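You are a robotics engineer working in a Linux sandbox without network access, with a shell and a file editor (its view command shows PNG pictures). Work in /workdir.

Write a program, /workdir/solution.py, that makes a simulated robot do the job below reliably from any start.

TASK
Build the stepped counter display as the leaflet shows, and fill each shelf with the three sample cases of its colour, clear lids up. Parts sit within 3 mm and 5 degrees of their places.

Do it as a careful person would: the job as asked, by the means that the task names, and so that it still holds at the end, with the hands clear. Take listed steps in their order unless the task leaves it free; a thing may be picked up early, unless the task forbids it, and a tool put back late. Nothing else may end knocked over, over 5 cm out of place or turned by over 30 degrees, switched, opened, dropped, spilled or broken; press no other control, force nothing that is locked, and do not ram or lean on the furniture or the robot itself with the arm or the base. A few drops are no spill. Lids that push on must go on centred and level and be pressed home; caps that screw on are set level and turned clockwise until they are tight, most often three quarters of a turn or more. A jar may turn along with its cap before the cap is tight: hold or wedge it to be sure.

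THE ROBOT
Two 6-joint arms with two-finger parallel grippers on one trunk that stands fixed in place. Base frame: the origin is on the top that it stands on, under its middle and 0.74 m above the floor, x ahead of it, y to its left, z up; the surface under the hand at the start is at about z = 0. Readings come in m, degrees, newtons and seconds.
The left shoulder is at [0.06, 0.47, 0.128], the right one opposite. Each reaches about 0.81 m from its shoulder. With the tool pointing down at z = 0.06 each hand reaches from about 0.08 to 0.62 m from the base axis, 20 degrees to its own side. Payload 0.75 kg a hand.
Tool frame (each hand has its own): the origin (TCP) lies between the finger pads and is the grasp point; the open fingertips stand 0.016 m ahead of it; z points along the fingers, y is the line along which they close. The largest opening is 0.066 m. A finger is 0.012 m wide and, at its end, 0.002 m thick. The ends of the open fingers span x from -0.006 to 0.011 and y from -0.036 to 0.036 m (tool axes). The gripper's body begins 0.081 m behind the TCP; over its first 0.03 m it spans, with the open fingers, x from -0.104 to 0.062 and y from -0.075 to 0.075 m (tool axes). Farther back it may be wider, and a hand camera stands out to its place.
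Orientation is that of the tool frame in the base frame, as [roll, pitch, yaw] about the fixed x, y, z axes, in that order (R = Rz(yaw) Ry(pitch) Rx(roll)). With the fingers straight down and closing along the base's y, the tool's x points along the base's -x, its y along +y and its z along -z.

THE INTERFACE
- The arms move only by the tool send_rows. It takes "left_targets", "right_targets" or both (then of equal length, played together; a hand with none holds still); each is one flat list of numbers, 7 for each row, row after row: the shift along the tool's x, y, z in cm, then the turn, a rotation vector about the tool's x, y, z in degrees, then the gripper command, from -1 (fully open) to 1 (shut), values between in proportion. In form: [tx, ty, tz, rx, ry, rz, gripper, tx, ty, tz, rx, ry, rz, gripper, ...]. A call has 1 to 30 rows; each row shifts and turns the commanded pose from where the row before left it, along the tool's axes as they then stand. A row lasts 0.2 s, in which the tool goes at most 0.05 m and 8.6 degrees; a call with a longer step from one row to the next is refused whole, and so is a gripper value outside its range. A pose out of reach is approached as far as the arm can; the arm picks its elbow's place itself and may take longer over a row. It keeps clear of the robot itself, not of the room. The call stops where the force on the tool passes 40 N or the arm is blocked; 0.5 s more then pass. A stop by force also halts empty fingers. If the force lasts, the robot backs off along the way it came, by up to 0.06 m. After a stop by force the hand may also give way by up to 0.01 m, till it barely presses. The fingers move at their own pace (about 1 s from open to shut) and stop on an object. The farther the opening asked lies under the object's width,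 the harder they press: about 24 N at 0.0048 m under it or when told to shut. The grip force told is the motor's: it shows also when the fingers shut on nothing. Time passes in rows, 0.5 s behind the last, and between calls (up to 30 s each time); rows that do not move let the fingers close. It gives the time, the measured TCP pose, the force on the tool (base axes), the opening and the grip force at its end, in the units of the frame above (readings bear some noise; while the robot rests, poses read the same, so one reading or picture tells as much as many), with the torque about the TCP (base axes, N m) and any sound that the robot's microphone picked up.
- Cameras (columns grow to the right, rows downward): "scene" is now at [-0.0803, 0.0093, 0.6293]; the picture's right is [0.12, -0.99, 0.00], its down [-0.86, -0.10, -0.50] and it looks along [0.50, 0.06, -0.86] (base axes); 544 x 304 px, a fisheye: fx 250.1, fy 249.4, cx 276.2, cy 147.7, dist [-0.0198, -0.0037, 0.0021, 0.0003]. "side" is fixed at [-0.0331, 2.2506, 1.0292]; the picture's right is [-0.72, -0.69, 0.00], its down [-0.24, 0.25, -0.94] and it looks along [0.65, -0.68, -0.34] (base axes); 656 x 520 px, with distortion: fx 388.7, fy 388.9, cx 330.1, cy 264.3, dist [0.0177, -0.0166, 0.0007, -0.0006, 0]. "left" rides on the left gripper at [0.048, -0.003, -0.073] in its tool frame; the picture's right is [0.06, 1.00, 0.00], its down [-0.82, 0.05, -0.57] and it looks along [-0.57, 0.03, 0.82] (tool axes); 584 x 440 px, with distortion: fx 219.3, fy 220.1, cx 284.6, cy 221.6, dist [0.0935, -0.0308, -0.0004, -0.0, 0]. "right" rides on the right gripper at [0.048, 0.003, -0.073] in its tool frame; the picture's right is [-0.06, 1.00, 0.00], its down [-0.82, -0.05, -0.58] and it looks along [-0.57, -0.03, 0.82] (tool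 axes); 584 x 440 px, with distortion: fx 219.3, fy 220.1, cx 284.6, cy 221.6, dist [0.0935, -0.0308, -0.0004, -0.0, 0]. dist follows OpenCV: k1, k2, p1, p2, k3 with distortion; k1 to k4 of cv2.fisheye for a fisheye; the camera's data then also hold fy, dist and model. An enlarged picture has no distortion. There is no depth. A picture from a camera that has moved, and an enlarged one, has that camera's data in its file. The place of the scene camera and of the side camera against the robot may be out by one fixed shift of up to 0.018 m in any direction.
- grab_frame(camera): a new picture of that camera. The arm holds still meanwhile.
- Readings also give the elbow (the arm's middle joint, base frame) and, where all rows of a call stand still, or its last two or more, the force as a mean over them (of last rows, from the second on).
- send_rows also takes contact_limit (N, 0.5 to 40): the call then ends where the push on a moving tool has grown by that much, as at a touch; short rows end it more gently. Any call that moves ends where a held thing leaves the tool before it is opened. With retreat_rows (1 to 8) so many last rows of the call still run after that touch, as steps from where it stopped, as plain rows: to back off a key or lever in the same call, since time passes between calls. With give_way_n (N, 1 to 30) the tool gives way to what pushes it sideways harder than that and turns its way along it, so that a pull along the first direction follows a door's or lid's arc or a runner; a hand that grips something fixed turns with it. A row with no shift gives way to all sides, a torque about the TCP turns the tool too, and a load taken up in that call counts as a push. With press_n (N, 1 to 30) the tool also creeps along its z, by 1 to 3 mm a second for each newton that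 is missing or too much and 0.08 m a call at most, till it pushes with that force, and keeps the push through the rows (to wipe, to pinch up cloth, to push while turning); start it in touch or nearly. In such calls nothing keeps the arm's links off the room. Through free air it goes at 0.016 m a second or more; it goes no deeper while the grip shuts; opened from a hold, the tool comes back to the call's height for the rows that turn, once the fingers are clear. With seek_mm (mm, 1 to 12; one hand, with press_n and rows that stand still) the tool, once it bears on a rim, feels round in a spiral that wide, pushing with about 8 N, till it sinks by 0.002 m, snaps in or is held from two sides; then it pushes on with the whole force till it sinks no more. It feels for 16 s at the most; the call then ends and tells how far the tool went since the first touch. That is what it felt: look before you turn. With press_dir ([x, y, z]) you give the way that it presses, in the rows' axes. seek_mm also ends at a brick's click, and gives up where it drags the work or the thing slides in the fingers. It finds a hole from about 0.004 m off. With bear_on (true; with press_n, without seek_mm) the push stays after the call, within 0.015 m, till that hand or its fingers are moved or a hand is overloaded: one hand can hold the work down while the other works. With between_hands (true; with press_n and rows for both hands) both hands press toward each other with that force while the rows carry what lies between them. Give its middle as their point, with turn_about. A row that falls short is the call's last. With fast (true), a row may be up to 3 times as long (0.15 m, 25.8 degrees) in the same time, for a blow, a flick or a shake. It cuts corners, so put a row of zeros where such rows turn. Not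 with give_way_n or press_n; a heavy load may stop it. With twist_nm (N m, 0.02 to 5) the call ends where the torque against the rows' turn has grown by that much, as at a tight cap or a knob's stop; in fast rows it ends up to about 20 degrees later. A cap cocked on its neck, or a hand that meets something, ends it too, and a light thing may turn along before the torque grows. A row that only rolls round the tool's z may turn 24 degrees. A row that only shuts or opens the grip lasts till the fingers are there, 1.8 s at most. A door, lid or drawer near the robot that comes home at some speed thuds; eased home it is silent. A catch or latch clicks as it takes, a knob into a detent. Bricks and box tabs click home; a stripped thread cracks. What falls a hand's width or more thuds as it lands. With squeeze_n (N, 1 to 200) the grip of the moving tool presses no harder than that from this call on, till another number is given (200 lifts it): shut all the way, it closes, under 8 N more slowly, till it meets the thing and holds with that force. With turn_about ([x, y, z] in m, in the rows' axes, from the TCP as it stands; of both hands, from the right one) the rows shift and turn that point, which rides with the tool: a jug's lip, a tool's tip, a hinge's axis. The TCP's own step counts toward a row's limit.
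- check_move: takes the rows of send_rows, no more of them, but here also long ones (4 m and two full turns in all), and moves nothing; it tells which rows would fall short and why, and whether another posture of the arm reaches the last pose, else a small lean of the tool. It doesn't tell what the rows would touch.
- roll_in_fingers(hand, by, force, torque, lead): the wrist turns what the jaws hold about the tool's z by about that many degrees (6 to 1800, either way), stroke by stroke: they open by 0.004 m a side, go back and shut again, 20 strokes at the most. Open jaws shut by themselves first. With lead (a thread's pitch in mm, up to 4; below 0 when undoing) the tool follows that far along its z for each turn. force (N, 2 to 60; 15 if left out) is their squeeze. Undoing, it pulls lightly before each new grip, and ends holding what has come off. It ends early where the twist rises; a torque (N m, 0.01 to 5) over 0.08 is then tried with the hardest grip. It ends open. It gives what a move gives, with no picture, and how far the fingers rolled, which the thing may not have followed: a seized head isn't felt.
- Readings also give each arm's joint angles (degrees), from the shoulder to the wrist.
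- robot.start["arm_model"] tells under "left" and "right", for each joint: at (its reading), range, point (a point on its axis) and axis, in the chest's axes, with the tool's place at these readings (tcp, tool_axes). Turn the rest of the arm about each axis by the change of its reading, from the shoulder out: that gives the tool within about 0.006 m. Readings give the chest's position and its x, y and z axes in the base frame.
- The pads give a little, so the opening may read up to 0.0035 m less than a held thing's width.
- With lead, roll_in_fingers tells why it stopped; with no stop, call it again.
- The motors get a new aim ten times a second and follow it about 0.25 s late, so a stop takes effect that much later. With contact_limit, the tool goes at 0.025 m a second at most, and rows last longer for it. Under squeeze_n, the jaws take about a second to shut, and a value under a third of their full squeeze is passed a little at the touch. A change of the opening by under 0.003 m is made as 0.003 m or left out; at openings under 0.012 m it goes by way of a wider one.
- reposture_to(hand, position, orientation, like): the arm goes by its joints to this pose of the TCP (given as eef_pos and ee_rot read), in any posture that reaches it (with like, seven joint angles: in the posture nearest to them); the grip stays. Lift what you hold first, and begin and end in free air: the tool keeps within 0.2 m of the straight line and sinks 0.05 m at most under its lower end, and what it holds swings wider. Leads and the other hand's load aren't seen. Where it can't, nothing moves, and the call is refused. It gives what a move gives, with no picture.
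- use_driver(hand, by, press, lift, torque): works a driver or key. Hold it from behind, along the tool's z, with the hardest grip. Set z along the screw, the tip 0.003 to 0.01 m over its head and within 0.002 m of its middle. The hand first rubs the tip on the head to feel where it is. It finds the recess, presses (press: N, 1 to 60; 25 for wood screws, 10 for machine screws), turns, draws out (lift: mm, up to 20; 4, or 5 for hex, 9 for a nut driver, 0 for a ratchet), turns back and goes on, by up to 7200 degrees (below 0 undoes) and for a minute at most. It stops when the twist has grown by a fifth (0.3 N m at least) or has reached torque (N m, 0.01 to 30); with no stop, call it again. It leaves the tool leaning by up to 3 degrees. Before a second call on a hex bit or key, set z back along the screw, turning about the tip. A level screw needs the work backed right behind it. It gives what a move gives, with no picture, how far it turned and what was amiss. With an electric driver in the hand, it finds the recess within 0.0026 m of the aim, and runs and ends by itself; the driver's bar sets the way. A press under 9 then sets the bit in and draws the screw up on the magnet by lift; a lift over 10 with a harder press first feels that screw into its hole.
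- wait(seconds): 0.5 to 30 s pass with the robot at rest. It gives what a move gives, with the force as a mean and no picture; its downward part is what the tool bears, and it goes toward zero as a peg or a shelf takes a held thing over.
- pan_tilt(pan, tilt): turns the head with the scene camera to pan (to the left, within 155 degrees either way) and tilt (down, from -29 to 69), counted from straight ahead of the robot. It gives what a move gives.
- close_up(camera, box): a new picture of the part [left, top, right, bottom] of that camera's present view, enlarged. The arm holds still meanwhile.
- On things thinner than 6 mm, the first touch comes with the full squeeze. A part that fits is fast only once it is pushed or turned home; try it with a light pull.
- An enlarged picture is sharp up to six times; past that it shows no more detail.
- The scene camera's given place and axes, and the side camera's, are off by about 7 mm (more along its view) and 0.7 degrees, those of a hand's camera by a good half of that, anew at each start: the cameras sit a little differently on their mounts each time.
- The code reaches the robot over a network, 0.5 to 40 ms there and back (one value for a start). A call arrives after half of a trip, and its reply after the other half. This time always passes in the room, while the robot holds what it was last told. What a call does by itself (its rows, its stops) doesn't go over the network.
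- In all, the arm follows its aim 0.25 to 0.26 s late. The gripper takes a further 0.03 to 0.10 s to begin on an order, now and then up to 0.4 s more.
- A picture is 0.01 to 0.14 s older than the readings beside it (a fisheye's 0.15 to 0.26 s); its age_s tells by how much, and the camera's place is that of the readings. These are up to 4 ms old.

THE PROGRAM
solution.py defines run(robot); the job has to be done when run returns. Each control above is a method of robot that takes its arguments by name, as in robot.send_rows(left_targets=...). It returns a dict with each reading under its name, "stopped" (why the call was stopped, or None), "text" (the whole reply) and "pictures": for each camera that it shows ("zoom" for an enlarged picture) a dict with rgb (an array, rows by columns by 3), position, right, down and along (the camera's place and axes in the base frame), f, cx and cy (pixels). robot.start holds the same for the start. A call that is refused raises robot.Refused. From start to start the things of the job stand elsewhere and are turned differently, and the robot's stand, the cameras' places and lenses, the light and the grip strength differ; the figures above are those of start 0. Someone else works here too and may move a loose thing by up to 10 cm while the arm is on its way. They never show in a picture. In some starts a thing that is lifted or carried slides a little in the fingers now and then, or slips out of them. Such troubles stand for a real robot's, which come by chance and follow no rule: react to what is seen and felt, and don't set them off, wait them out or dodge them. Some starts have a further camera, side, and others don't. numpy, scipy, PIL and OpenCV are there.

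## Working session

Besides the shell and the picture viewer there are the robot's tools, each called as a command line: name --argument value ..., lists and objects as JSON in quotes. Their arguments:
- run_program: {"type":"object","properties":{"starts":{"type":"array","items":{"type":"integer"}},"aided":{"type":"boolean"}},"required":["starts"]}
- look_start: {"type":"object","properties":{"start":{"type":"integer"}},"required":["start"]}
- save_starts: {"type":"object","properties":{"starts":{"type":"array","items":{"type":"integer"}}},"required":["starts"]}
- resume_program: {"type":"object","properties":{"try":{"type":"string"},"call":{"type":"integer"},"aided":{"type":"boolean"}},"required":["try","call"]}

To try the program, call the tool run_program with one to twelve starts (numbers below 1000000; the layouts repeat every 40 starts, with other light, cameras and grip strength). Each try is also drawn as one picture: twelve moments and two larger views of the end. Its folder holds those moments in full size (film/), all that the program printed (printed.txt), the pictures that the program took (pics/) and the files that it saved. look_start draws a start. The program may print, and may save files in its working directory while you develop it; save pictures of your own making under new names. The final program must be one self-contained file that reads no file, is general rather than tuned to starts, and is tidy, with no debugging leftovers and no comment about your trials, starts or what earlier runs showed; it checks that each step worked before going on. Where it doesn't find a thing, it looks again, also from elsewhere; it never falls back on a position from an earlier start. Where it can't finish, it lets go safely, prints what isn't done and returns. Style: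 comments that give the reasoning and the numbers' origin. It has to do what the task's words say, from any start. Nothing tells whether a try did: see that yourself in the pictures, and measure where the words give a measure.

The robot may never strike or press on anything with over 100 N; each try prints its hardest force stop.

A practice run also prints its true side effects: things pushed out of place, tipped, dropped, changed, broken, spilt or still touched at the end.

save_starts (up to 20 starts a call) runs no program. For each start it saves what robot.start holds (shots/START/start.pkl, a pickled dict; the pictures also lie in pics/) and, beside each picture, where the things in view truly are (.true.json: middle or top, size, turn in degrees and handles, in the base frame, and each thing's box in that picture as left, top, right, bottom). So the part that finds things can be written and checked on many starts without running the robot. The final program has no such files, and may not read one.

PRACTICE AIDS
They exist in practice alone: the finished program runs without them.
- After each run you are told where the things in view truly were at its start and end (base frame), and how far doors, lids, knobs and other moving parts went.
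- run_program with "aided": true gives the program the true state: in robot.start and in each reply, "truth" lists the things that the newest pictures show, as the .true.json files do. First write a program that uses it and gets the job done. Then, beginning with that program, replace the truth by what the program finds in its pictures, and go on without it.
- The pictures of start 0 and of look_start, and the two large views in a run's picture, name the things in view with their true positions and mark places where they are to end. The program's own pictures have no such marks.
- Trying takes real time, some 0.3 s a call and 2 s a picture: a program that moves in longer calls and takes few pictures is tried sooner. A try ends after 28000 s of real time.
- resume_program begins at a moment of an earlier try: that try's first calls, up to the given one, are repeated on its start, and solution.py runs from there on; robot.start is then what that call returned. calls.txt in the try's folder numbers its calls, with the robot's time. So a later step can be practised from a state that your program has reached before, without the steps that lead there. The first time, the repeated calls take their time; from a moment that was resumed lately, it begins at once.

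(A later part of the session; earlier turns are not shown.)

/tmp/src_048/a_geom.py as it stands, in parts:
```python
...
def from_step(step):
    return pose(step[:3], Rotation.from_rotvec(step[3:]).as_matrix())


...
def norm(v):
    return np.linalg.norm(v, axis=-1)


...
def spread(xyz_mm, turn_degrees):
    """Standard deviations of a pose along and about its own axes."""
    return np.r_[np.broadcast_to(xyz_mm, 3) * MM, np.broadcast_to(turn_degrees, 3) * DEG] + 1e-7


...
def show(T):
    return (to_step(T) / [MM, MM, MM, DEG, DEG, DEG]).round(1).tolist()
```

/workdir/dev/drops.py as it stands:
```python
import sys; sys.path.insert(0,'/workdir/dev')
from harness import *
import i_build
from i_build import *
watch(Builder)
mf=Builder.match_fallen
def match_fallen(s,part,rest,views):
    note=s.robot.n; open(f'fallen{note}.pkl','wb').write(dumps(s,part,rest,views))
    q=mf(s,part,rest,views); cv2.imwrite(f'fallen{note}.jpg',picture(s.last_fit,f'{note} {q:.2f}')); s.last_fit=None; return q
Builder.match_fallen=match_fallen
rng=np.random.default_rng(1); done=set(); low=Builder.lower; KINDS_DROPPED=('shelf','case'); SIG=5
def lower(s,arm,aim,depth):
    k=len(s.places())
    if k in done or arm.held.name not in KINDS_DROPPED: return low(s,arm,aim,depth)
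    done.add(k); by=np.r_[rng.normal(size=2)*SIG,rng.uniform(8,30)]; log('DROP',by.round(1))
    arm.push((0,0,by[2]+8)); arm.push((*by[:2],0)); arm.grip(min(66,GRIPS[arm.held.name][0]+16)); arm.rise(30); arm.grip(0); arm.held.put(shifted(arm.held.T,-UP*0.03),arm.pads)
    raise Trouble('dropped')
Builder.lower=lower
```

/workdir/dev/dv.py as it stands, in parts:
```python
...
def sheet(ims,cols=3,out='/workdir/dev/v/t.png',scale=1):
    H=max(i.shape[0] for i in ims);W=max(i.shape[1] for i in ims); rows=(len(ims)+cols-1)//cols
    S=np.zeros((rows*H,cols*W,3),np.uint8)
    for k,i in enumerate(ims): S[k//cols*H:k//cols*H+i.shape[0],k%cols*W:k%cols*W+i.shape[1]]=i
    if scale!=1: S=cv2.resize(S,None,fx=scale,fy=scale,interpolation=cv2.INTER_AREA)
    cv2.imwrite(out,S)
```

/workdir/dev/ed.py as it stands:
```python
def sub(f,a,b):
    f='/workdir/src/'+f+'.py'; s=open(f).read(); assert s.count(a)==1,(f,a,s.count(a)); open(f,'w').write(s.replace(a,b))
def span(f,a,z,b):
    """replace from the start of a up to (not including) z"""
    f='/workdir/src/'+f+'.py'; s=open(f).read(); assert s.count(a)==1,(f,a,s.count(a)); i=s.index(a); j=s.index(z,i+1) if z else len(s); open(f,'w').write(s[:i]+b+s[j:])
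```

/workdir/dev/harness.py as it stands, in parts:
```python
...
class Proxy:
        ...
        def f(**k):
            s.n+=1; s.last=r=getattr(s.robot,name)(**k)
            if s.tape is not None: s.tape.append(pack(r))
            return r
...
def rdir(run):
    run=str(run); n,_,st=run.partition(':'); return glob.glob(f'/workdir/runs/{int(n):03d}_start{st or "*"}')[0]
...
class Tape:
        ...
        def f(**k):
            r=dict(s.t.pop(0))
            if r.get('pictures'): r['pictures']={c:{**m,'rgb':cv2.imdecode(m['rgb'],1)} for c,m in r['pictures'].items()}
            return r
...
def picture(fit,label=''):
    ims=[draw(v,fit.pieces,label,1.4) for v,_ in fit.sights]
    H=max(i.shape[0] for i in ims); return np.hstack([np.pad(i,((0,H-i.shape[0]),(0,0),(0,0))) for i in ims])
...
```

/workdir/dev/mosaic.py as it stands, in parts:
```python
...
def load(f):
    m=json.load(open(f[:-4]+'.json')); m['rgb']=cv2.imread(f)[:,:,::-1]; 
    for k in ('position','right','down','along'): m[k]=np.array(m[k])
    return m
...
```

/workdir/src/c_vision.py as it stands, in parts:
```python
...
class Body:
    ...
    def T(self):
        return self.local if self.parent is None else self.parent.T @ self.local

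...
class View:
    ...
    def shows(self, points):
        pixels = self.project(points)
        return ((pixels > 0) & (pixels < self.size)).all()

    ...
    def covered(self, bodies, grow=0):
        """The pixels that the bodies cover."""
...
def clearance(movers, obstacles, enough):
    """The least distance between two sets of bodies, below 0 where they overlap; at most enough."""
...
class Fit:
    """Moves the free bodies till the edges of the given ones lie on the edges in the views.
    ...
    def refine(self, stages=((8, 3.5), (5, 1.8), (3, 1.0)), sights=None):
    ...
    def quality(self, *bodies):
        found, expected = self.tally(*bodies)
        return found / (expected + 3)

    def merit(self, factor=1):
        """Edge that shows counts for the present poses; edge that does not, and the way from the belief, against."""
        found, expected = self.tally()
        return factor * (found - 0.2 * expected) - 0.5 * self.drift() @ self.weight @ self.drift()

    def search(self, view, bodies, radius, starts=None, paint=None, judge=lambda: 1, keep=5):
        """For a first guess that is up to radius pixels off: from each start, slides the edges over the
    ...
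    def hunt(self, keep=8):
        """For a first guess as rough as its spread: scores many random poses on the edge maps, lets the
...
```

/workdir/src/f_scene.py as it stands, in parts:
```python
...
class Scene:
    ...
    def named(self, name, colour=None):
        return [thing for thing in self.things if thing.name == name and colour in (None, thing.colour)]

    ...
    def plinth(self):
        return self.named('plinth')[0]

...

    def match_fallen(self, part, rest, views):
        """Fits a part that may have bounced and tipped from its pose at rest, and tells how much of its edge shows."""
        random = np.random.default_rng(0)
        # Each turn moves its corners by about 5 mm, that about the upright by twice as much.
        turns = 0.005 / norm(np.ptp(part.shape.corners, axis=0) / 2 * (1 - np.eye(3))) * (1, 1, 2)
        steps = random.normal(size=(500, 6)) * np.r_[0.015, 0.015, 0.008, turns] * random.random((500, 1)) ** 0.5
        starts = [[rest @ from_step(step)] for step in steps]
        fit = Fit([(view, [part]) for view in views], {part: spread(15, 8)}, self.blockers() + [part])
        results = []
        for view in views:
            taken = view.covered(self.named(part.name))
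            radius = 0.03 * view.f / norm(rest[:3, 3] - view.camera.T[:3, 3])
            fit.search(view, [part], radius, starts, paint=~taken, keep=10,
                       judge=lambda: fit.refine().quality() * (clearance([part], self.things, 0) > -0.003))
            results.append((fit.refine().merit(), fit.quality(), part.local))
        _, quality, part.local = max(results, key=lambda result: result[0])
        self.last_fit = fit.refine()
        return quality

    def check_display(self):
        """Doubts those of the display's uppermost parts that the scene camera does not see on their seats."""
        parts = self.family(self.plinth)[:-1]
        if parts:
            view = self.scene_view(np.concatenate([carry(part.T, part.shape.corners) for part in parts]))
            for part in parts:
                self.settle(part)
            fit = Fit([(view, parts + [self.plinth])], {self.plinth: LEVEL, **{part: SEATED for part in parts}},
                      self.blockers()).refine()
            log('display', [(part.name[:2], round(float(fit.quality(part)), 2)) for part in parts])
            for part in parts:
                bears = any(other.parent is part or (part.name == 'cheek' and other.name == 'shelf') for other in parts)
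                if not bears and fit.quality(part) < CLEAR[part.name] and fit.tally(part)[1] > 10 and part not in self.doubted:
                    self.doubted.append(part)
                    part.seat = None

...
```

resume_program --try "048_start17" --call 268

```text
start 17: the program ran to its end; ended at 1484 s after 985 calls; force stops 26, the hardest at 48 N; side effects: show tray b is still touched; show case pink is still touched; picture: runs/051_start17/film.png
truly, at the start (base frame, m): display plinth middle [0.544, -0.079, 0.011], turned 148.0 degrees; stepped cheek middle [0.53, 0.137, 0.055], turned 90.0 degrees; stepped cheek middle [0.53, 0.185, 0.055], turned 90.0 degrees; display shelf middle [0.552, -0.372, 0.009], turned 82.0 degrees; sample case middle [0.53, 0.295, 0.013], turned 83.0 degrees; sample case middle [0.605, 0.235, 0.013], turned 83.0 degrees; sample case middle [0.476, 0.374, 0.013], turned 106.0 degrees; display shelf middle [0.479, -0.362, 0.009], turned 82.0 degrees; sample case middle [0.61, 0.377, 0.013], turned -76.0 degrees; sample case middle [0.455, 0.235, 0.013], turned 93.0 degrees; sample case middle [0.428, 0.297, 0.013], turned -21.0 degrees; display shelf middle [0.626, -0.382, 0.009], turned 82.0 degrees; sample case middle [0.364, 0.257, 0.009], turned 131.0 degrees; sample case middle [0.53, 0.355, 0.013], turned 88.0 degrees; sample case middle [0.605, 0.295, 0.013], turned 88.0 degrees; header sign middle [0.418, -0.353, 0.042], turned 82.0 degrees
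truly, at the end (base frame, m): display plinth middle [0.435, -0.039, 0.011], turned 40.0 degrees; stepped cheek middle [0.368, -0.096, 0.06], turned -140.0 degrees; stepped cheek middle [0.502, 0.018, 0.06], turned -140.0 degrees; display shelf middle [0.683, 0.186, 0.015], turned 107.0 degrees; sample case middle [0.608, 0.234, 0.017], turned 170.0 degrees; sample case middle [0.608, 0.234, 0.035], turned 80.0 degrees; sample case middle [0.701, 0.134, 0.019], turned -162.0 degrees; display shelf middle [0.43, -0.033, 0.06], turned -139.0 degrees; sample case middle [0.617, 0.375, 0.013], turned -76.0 degrees; sample case middle [0.462, 0.233, 0.013], turned 93.0 degrees; sample case middle [0.435, 0.295, 0.013], turned -21.0 degrees; display shelf middle [0.464, -0.072, 0.082], turned -139.0 degrees; sample case middle [0.364, 0.257, 0.009], turned 131.0 degrees; sample case middle [0.537, 0.353, 0.013], turned 88.0 degrees; sample case middle [0.62, 0.305, 0.013], turned 81.0 degrees; header sign middle [0.418, -0.353, 0.042], turned 82.0 degrees
T: dropped
T: dropped
T: dropped
T: dropped
T: dropped
T: the left arm stopped: stopped in row 1 (left hand): the force on the t
T: the left arm stopped: stopped in row 1 (left hand): the force on the t
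T: the left arm stopped: stopped in row 1 (left hand): the force on the t
T: the left arm stopped: stopped in row 2 (left hand): the force on the t
T: the left arm stopped: stopped in row 2 (left hand): the force on the t
T: the left arm stopped: stopped in row 2 (left hand): the force on the t
T: the left arm stopped: stopped in row 2 (left hand): the force on the t
T: the left arm stopped: stopped in row 2 (left hand): the force on the t
T: the left arm stopped: stopped in row 3 (left hand): the force on the t
T: the left arm stopped: stopped in row 2 (left hand): the force on the t
T: the left arm stopped: stopped in row 2 (left hand): the force on the t
T: the left arm stopped: stopped in row 2 (left hand): the force on the t
T: the left arm stopped: stopped in row 2 (left hand): the force on the t
T: the left arm stopped: stopped in row 2 (left hand): the force on the t
T: the left arm stopped: stopped in row 1 (left hand): the force on the t
T: the left arm stopped: stopped in row 2 (left hand): the force on the t
T: the left arm stopped: stopped in row 2 (left hand): the force on the t
T: the left arm stopped: stopped in row 2 (left hand): the force on the t
T: the left arm stopped: stopped in row 2 (left hand): the force on the t
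T: the left arm stopped: stopped in row 2 (left hand): the force on the t
T: the left arm stopped: stopped in row 2 (left hand): the force on the t
T: the left arm stopped: stopped in row 1 (left hand): the force on the t
T: the left arm stopped: stopped in row 1 (left hand): the force on the t
T: the left arm stopped: stopped in row 1 (left hand): the force on the t
T: the left arm stopped: stopped in row 1 (left hand): the force on the t
places left 9
```

```bash
cd /workdir; dev/lg 51 "DROP|fallen|FILL|PLACED|TROUBLE|GONE|STATE" 130 | head -44; cd dev; python3 -c "
from harness import *
fs=sorted(glob.glob('../runs/051*/fallen*.jpg'),key=lambda f:int(f.split('fallen')[1][:-4]))[:6]
sheet([cv2.imread(f) for f in fs],2,scale=0.55)"
```

```text
STATE 6 call 268
FILL shelf pink [60.0 0.0 33.0] right 0.56 [547.7 -372.8 4.0 -0.0 0.0 171.9] [0.0 26.9 19.8 124.7 124.7 -5.4]
DROP [ 1.7  4.1 11.2]
TROUBLE dropped
STATE 7 call 303
fallen shelf 0.91 [-0.0 -0.2 1.9 -0.6 -0.6 0.1] [388.9 11.1 43.8 0.2 -0.3 131.3]
FILL shelf pink [60.0 0.0 33.0] left 0.96 [389.1 11.3 43.9 0.3 -0.3 131.2] [0.0 3.1 19.8 -124.7 124.7 5.4]
PLACED shelf pink [ 1.4 -3.7 10.2] 0.3
PLACED shelf pink [-0.   0.1  0.2] 0.1
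STATE 8 call 390
FILL shelf teal [8.0 0.0 55.0] right 0.61 [474.4 -363.0 4.0 0.0 0.0 172.0] [0.0 -10.5 19.5 -127.3 127.3 0.0]
DROP [-6.5  4.5 17.3]
TROUBLE dropped
STATE 9 call 426
fallen shelf 0.85 [-8.1 13.4 -3.1 -1.1 -25.7 -0.0] [413.9 -21.5 61.3 -11.0 -23.9 -48.2]
FILL shelf teal [8.0 0.0 55.0] right 0.88 [413.6 -21.6 61.6 -10.8 -24.0 -48.1] [-0.0 -4.1 19.6 -110.4 110.4 29.6]
PLACED shelf teal [-14.9   0.7   5.3] 25.4
PLACED shelf teal [0.  0.1 0.4] 0.0
STATE 10 call 515
FILL shelf yellow [-44.0 0.0 77.0] right 0.7 [621.3 -383.2 4.0 0.0 0.0 172.0] [0.0 -10.5 19.5 -127.3 127.3 0.0]
DROP [-2.7  2.9 20.1]
TROUBLE dropped
STATE 11 call 554
fallen shelf 0.87 [1.1 13.5 -9.6 -1.0 0.3 0.0] [456.4 -71.1 77.7 0.2 0.4 -48.8]
FILL shelf yellow [-44.0 0.0 77.0] right 0.98 [456.3 -71.0 77.9 0.2 0.4 -48.8] [0.0 3.1 19.8 -124.7 124.7 5.4]
PLACED shelf yellow [0.6 0.4 0.1] 0.4
STATE 12 call 584
FILL case pink [0.0 54.0 4.0] left 0.88 [470.5 375.8 4.0 0.0 0.0 15.7] [-0.0 -3.1 27.3 124.7 124.7 -5.4]
DROP [ 1.5  0.1 19.8]
TROUBLE dropped
STATE 13 call 622
fallen case 0.49 [-2.2 -6.9 -3.4 1.0 -5.1 0.3] [346.9 -28.1 37.6 2.7 -4.8 41.6]
FILL case pink [0.0 54.0 4.0] right 0.71 [346.9 -28.0 37.9 2.7 -4.8 41.7] [0.0 4.5 27.0 -127.3 127.3 0.0]
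PLACED case pink [-1.  -0.5  0.7] 0.6
STATE 14 call 651
FILL case pink [0.0 -54.0 4.0] left 0.89 [524.4 295.3 4.0 0.0 0.0 83.6] [-4.5 0.0 27.0 -180.0 0.0 0.0]
DROP [-3.7 -0.8 14.7]
TROUBLE dropped
STATE 15 call 687
fallen case 0.41 [-10.7 -4.3 1.0 2.3 1.2 -0.1] [429.8 46.1 42.5 0.2 2.6 130.7]
FILL case pink [0.0 -54.0 4.0] left 0.82 [599.7 234.7 4.0 0.0 0.0 -6.6] [1.7 -0.0 27.5 0.0 170.0 -0.0]
TROUBLE the left arm stopped: stopped in row 1 (left hand): the force on the tool passed its limit at 40 N (the readings are from 
STATE 16 call 802
fallen case 0.39 [-11.4 -4.0 -15.1 -1.2 -3.9 1.4] [430.0 45.5 26.3 4.2 -4.0 132.1]
```

View /workdir/dev/v/t.png

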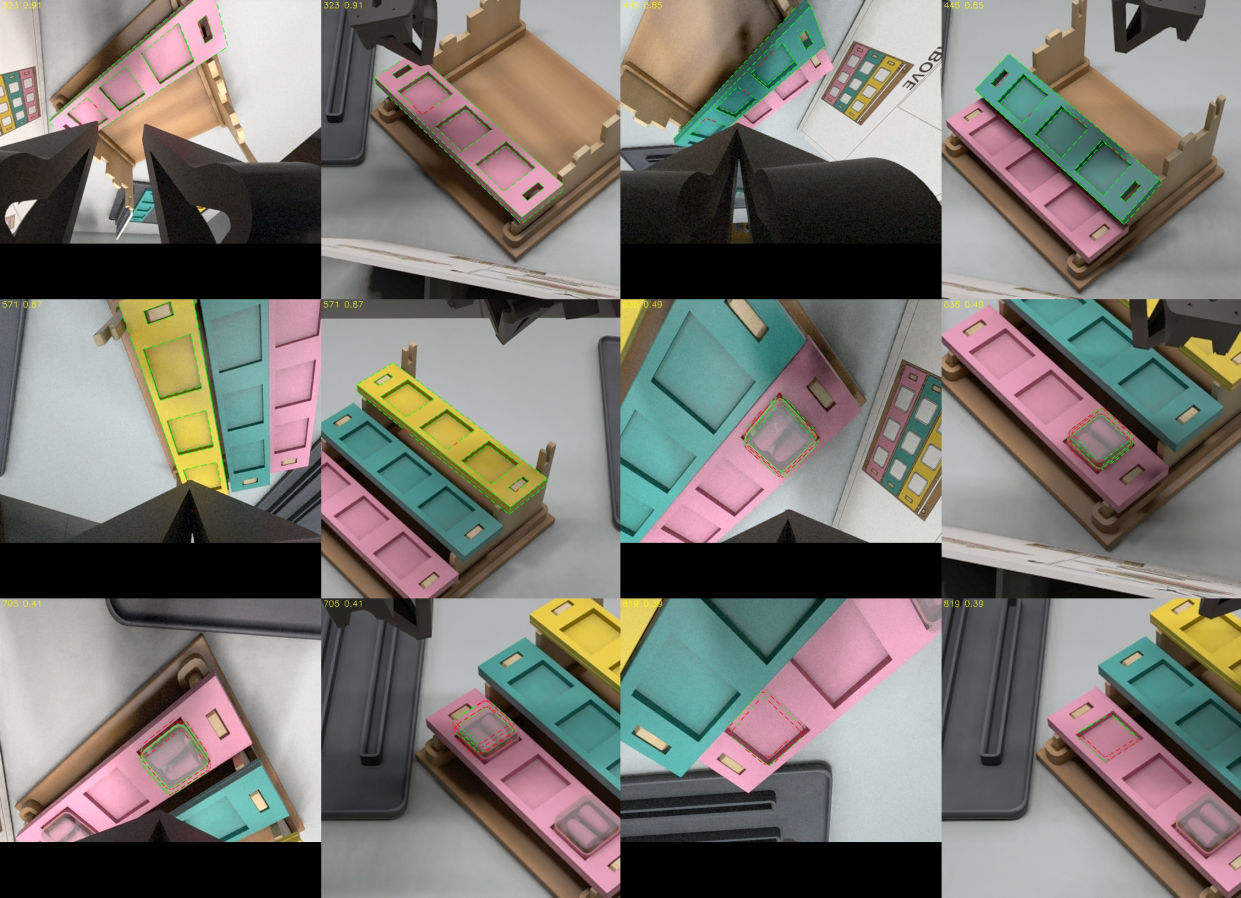

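```bash
cd /workdir; dev/lg 51 . 170 | awk '/STATE 15 /{f=1} /STATE 19 /{exit} f' | grep -v "^refind.* $\|^find" | head -48
```

```text
STATE 15 call 687
display [('ch' 0.69) ('ch' 0.76) ('sh' 0.91) ('sh' 0.94) ('sh' 0.88) ('ca' 0.51)]
look left plinth q0.83 all0.85 [[131 131]]  by [-0.4 0.4 0.8 0.0 0.0 0.2] 
fallen case 0.41 [-10.7 -4.3 1.0 2.3 1.2 -0.1] [429.8 46.1 42.5 0.2 2.6 130.7]
display [('ch' 0.7) ('ch' 0.76) ('sh' 0.91) ('sh' 0.94) ('sh' 0.88) ('ca' 0.52)]
FILL case pink [0.0 -54.0 4.0] left 0.82 [599.7 234.7 4.0 0.0 0.0 -6.6] [1.7 -0.0 27.5 0.0 170.0 -0.0]
look left case q0.68 all0.68 [[70 71]]  by [-1.1 0.3 0.3 0.2 0.1 -0.1] 
look left case q0.60 all0.64 [[82 82]]  by [0.0 0.2 -0.1 -0.1 -0.2 -0.0] 
at case [-0.3 0.2 -1.0 0.4 -0.5 -0.2]
opening 34.0
lifted 34.0 [599.5 235.9 39.3 -0.4 -0.2 -6.5]
look left shelf q0.82 all0.77 [[286 286] [128 129] [220 220]] held0.63 by [0.2 -0.5 -0.4 -0.1 -0.1 -0.0] [-0.4 0.2 0.2 -0.2 -0.1 -0.0]
  seen [0.2 -2.5 47.4 0.5 0.0 -0.1]
look left shelf q0.76 all0.75 [[292 292] [151 151] [197 197]] held0.64 by [-0.3 -0.2 -0.1 -0.0 0.1 0.0] [-0.4 0.2 0.3 -0.2 -0.1 0.1]
  seen [1.2 -1.7 17.7 0.0 0.0 -0.3]
  lower [0.4 0.7 7.2] [0.6 0.9 7.0] [1.0 1.0 6.7] [1.2 1.2 4.6] [0.9 1.2 4.1] [1.0 1.0 3.2] [1.1 1.1 2.2]
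look left shelf q0.74 all0.74 [[282 282] [1 34] [43 117] [162 162]] held0.58 by [0.1 -0.1 -0.4 -0.2 0.0 -0.1] [-5.1 -0.0 -15.3 -0.9 2.9 -0.0]
  seen [0.4 0.8 18.5 0.8 -0.4 0.7]
look left shelf q0.71 all0.74 [[264 264] [79 152] [149 149]] held0.64 by [0.0 0.3 0.6 0.1 -0.1 -0.0] [-5.3 -0.0 -16.5 -0.9 3.6 0.1]
  seen [-0.2 0.1 18.5 -0.3 0.2 -0.4]
TROUBLE the left arm stopped: stopped in row 1 (left hand): the force on the tool passed its limit at 40 N (the readings are from after the stop); the commanded pose is n
STATE 16 call 802
display [('ch' 0.7) ('ch' 0.74) ('sh' 0.94) ('sh' 0.94) ('sh' 0.88) ('ca' 0.53)]
look right plinth q0.81 all0.80 [[126 126]]  by [-0.4 0.1 0.3 0.1 0.0 0.3] 
fallen case 0.39 [-11.4 -4.0 -15.1 -1.2 -3.9 1.4] [430.0 45.5 26.3 4.2 -4.0 132.1]
display [('ch' 0.7) ('ch' 0.73) ('sh' 0.94) ('sh' 0.94) ('sh' 0.88) ('ca' 0.52)]
look left shelf q0.76 all0.75 [[244 244] [44 108] [179 181]] held0.58 by [0.0 -0.4 -0.0 -0.0 -0.1 -0.0] [-8.4 0.3 -18.8 -0.5 8.6 0.1]
  seen [0.6 -0.3 53.0 -0.3 4.9 -0.0]
look left shelf q0.74 all0.74 [[247 248] [156 156] [136 136]] held0.67 by [0.0 0.1 -0.4 -0.2 0.0 -0.1] [-8.4 0.2 -18.8 -0.5 8.6 0.0]
  seen [0.6 0.6 18.4 0.2 -0.4 0.2]
TROUBLE the left arm stopped: stopped in row 1 (left hand): the force on the tool passed its limit at 46 N (the readings are from after the stop); the commanded pose is n
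STATE 17 call 851
display [('ch' 0.7) ('ch' 0.73) ('sh' 0.94) ('sh' 0.94) ('sh' 0.88) ('ca' 0.52)]
look right plinth q0.86 all0.83 [[163 165]]  by [0.2 0.5 0.2 -0.0 -0.3 0.1] 
fallen case 0.38 [-14.4 -0.5 -10.8 -2.8 -1.9 0.9] [429.3 40.9 30.5 1.0 -4.8 131.6]
display [('ch' 0.7) ('ch' 0.74) ('sh' 0.94) ('sh' 0.94) ('sh' 0.88) ('ca' 0.51)]
look left shelf q0.73 all0.74 [[242 242] [114 114] [163 163]] held0.62 by [0.4 -0.1 0.3 -0.0 -0.1 -0.0] [-9.0 0.2 -18.7 -0.4 9.6 0.2]
  seen [-0.7 -0.7 49.4 0.2 0.7 -0.1]
look left shelf q0.75 all0.74 [[233 234] [146 146] [132 132]] held0.65 by [-0.2 -0.3 -0.4 -0.1 0.0 -0.0] [-9.0 0.3 -18.7 -0.5 9.5 0.1]
  seen [0.8 -0.3 18.4 0.0 0.1 0.0]
TROUBLE the left arm stopped: stopped in row 1 (left hand): the force on the tool passed its limit at 45 N (the readings are from after the stop); the commanded pose is n
STATE 18 call 902
look left tray q0.45 all0.53 [[59 96] [37 38]] held0.57 by [-0.9 1.1 -0.3 0.2 0.0 -0.4] [-9.9 0.1 -18.4 -0.5 11.9 0.2]
  seen [5.0 0.0 39.0 -0.3 1.3 -0.1]
TROUBLE the left arm stopped: stopped in row 2 (left hand): the force on the tool passed its limit at 40 N (the readings are from after the stop); the commanded pose is n
```

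```bash
cd /workdir/dev; PYTHONPATH=. python3 - <<'E'
from ed import *
span('f_scene','''    def match_fallen(self''','''    def check_display(self):''','''    def match_fallen(self, part, rest, views):
        """Fits a part that may have bounced and tipped from its pose at rest, and tells how much of its edge shows."""
        random = np.random.default_rng(0)
        sights, blockers = [(view, [part]) for view in views], self.blockers() + [part]
        # Turns that move its corners by 5 mm.
        turns = 0.005 / norm(np.ptp(part.shape.corners, axis=0) / 2 * (1 - np.eye(3)))
        guesses = [rest]
        for view, wild in product(views, (0.2, 0.5, 1, 1, 1.5)):
            steps = random.normal(size=(100, 6)) * np.r_[0.015, 0.015, 0.008, turns * (1, 1, 2)] * wild
            radius = 0.03 * view.f / norm(rest[:3, 3] - view.camera.T[:3, 3])
            fit = Fit(sights, {part: spread(15, 6)}, blockers)
            fit.search(view, [part], radius, [[rest @ from_step(step)] for step in steps], ~view.covered(self.named(part.name)))
            guesses.append(part.T)
        results = []
        for part.local in guesses:
            for _ in range(2):
                fit = Fit(sights, {part: np.r_[[0.004] * 3, 0.3 * turns]}, blockers).hunt().refine()
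            possible = clearance([part], self.things, 0) > -0.003
            results.append((fit.merit(possible), fit.quality() * possible, part.local))
        log('  guesses', [(round(float(m)), round(float(q), 2)) for m, q, _ in results])
        _, quality, part.local = max(results, key=lambda result: result[0])
        self.last_fit = fit.refine()
        return quality

''')
E
cat > fal.py <<'E'
# fal.py RUN [n...] : replays the fits of fallen parts
from harness import *
import f_scene,time; f_scene.log=print
fs=sorted(glob.glob(rdir(sys.argv[1])+'/fallen*.pkl'),key=lambda f:int(f.split('fallen')[1][:-4])); ims=[]
for f in fs:
    n=f.split('fallen')[1][:-4]
    if sys.argv[2:] and n not in sys.argv[2:]: continue
    s,part,rest,views=pickle.load(open(f,'rb')); t=time.time(); q=s.match_fallen(part,rest,views)
    print(n,part.name,round(q,2),show(inv(rest)@part.T),'on plinth',show(inv(s.plinth.T)@part.T),round(time.time()-t),'s'); ims.append(picture(s.last_fit,f'{n} {q:.2f}'))
sheet(ims,2,scale=0.6)
E
python3 fal.py 51 445 638 705 819 | sed 's/, / /g'
```

```text
  guesses [(189 0.85) (189 0.85) (189 0.85) (189 0.85) (189 0.85) (189 0.85) (189 0.85) (189 0.85) (189 0.85) (189 0.85) (189 0.85)]
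445 shelf 0.85 [-8.1 13.4 -3.1 -1.1 -25.7 -0.0] on plinth [20.7 -0.4 61.3 -39.8 0.1 -175.5] 15 s
  guesses [(57 0.51) (57 0.51) (57 0.51) (57 0.51) (48 0.48) (57 0.51) (57 0.51) (57 0.51) (57 0.51) (56 0.51) (57 0.51)]
638 case 0.51 [-2.5 -6.9 -3.1 0.8 0.3 0.6] on plinth [59.8 54.4 37.8 0.6 -0.3 -89.0] 12 s
  guesses [(53 0.52) (44 0.46) (52 0.51) (53 0.52) (44 0.46) (17 0.28) (53 0.52) (21 0.32) (53 0.51) (53 0.52) (53 0.51)]
705 case 0.52 [-13.6 -2.6 -4.3 -0.1 0.6 0.5] on plinth [59.2 -55.0 37.1 -0.4 0.2 0.3] 11 s
  guesses [(28 0.41) (29 0.41) (29 0.41) (27 0.41) (29 0.42) (0 0.0) (27 0.42) (12 0.26) (13 0.27) (12 0.26) (13 0.27)]
819 case 0.42 [-13.2 -1.6 -11.5 -3.5 -2.5 1.5] on plinth [59.5 -53.6 29.9 -3.8 -2.9 1.3] 10 s
```

View /workdir/dev/v/t.png

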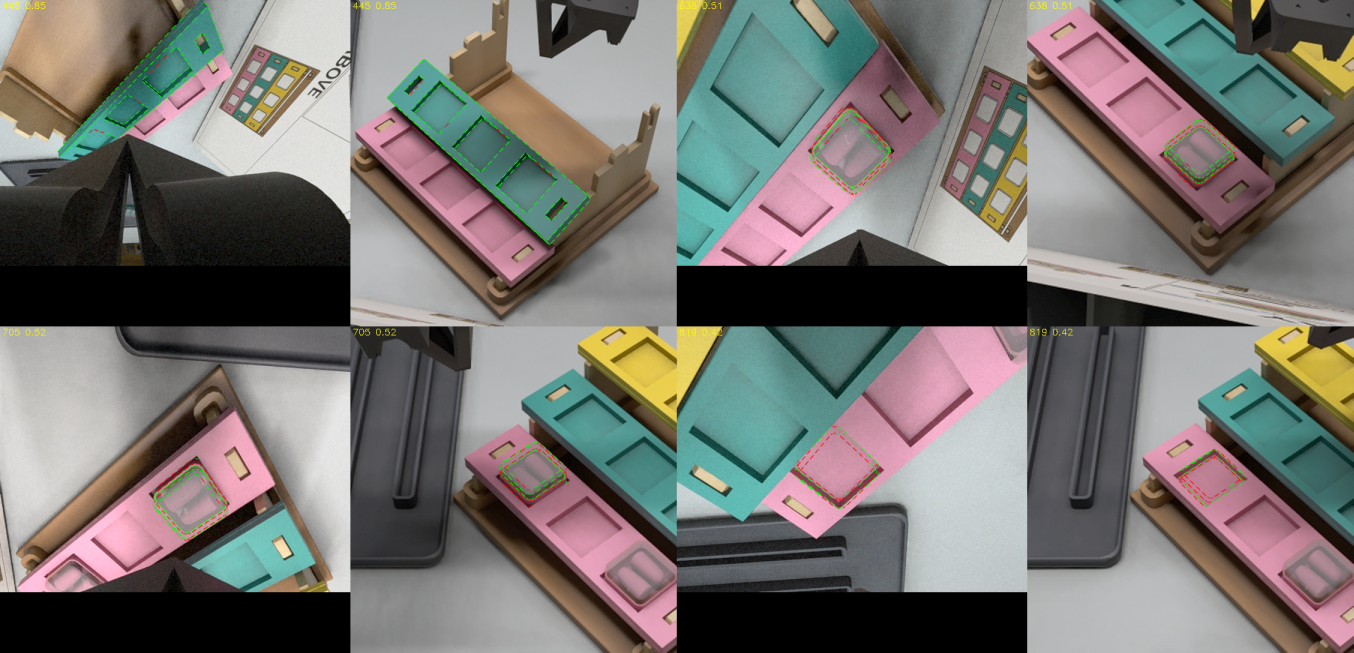

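```bash
cd /workdir; ls; ls src dev; wc -l src/*.py; cat solution.py
```

```text
dev
pics
runs
shots
solution.py
src
start0
dev:
__pycache__
cal.py
calib.py
cams.pkl
drops.py
dv.py
easel.pkl
ed.py
ex.py
ex2.py
fake.py
fal.py
harness.py
ins.py
kin.py
kin0.py
lg
log.txt
mock.py
mosaic.py
ov.py
plot.py
pshapes.py
rect.py
rel.py
sheet.py
sheet2.py
smoke.py
sv.py
t1.py
t10.py
t10f.py
t11.py
t12.py
t13.py
t14.py
t15.py
t16.py
t17.py
t18.py
t19.py
t2.py
t20.py
t21.py
t22.py
t23.py
t24.py
t25.py
t26.py
t27.py
t28.py
t29.py
t3.py
t30.py
t31.py
t4.py
t5.pkl
t5.py
t6.py
t7.py
t8.py
t9.py
tile.py
tr
v
whole.py
why.py
world.py

src:
__pycache__
a_geom.py
b_chain.py
c_vision.py
d_shapes.py
e_arm.py
f_scene.py
g_plan.py
h_work.py
i_build.py
    96 src/a_geom.py
    73 src/b_chain.py
   501 src/c_vision.py
   178 src/d_shapes.py
   254 src/e_arm.py
   341 src/f_scene.py
   214 src/g_plan.py
   264 src/h_work.py
   273 src/i_build.py
  2194 total
import sys; sys.path.insert(0,'/workdir/dev')
from drops import *
@guarded
def run(robot):
    s=load_state(robot,'48:17',5); go_on(s,34)
```

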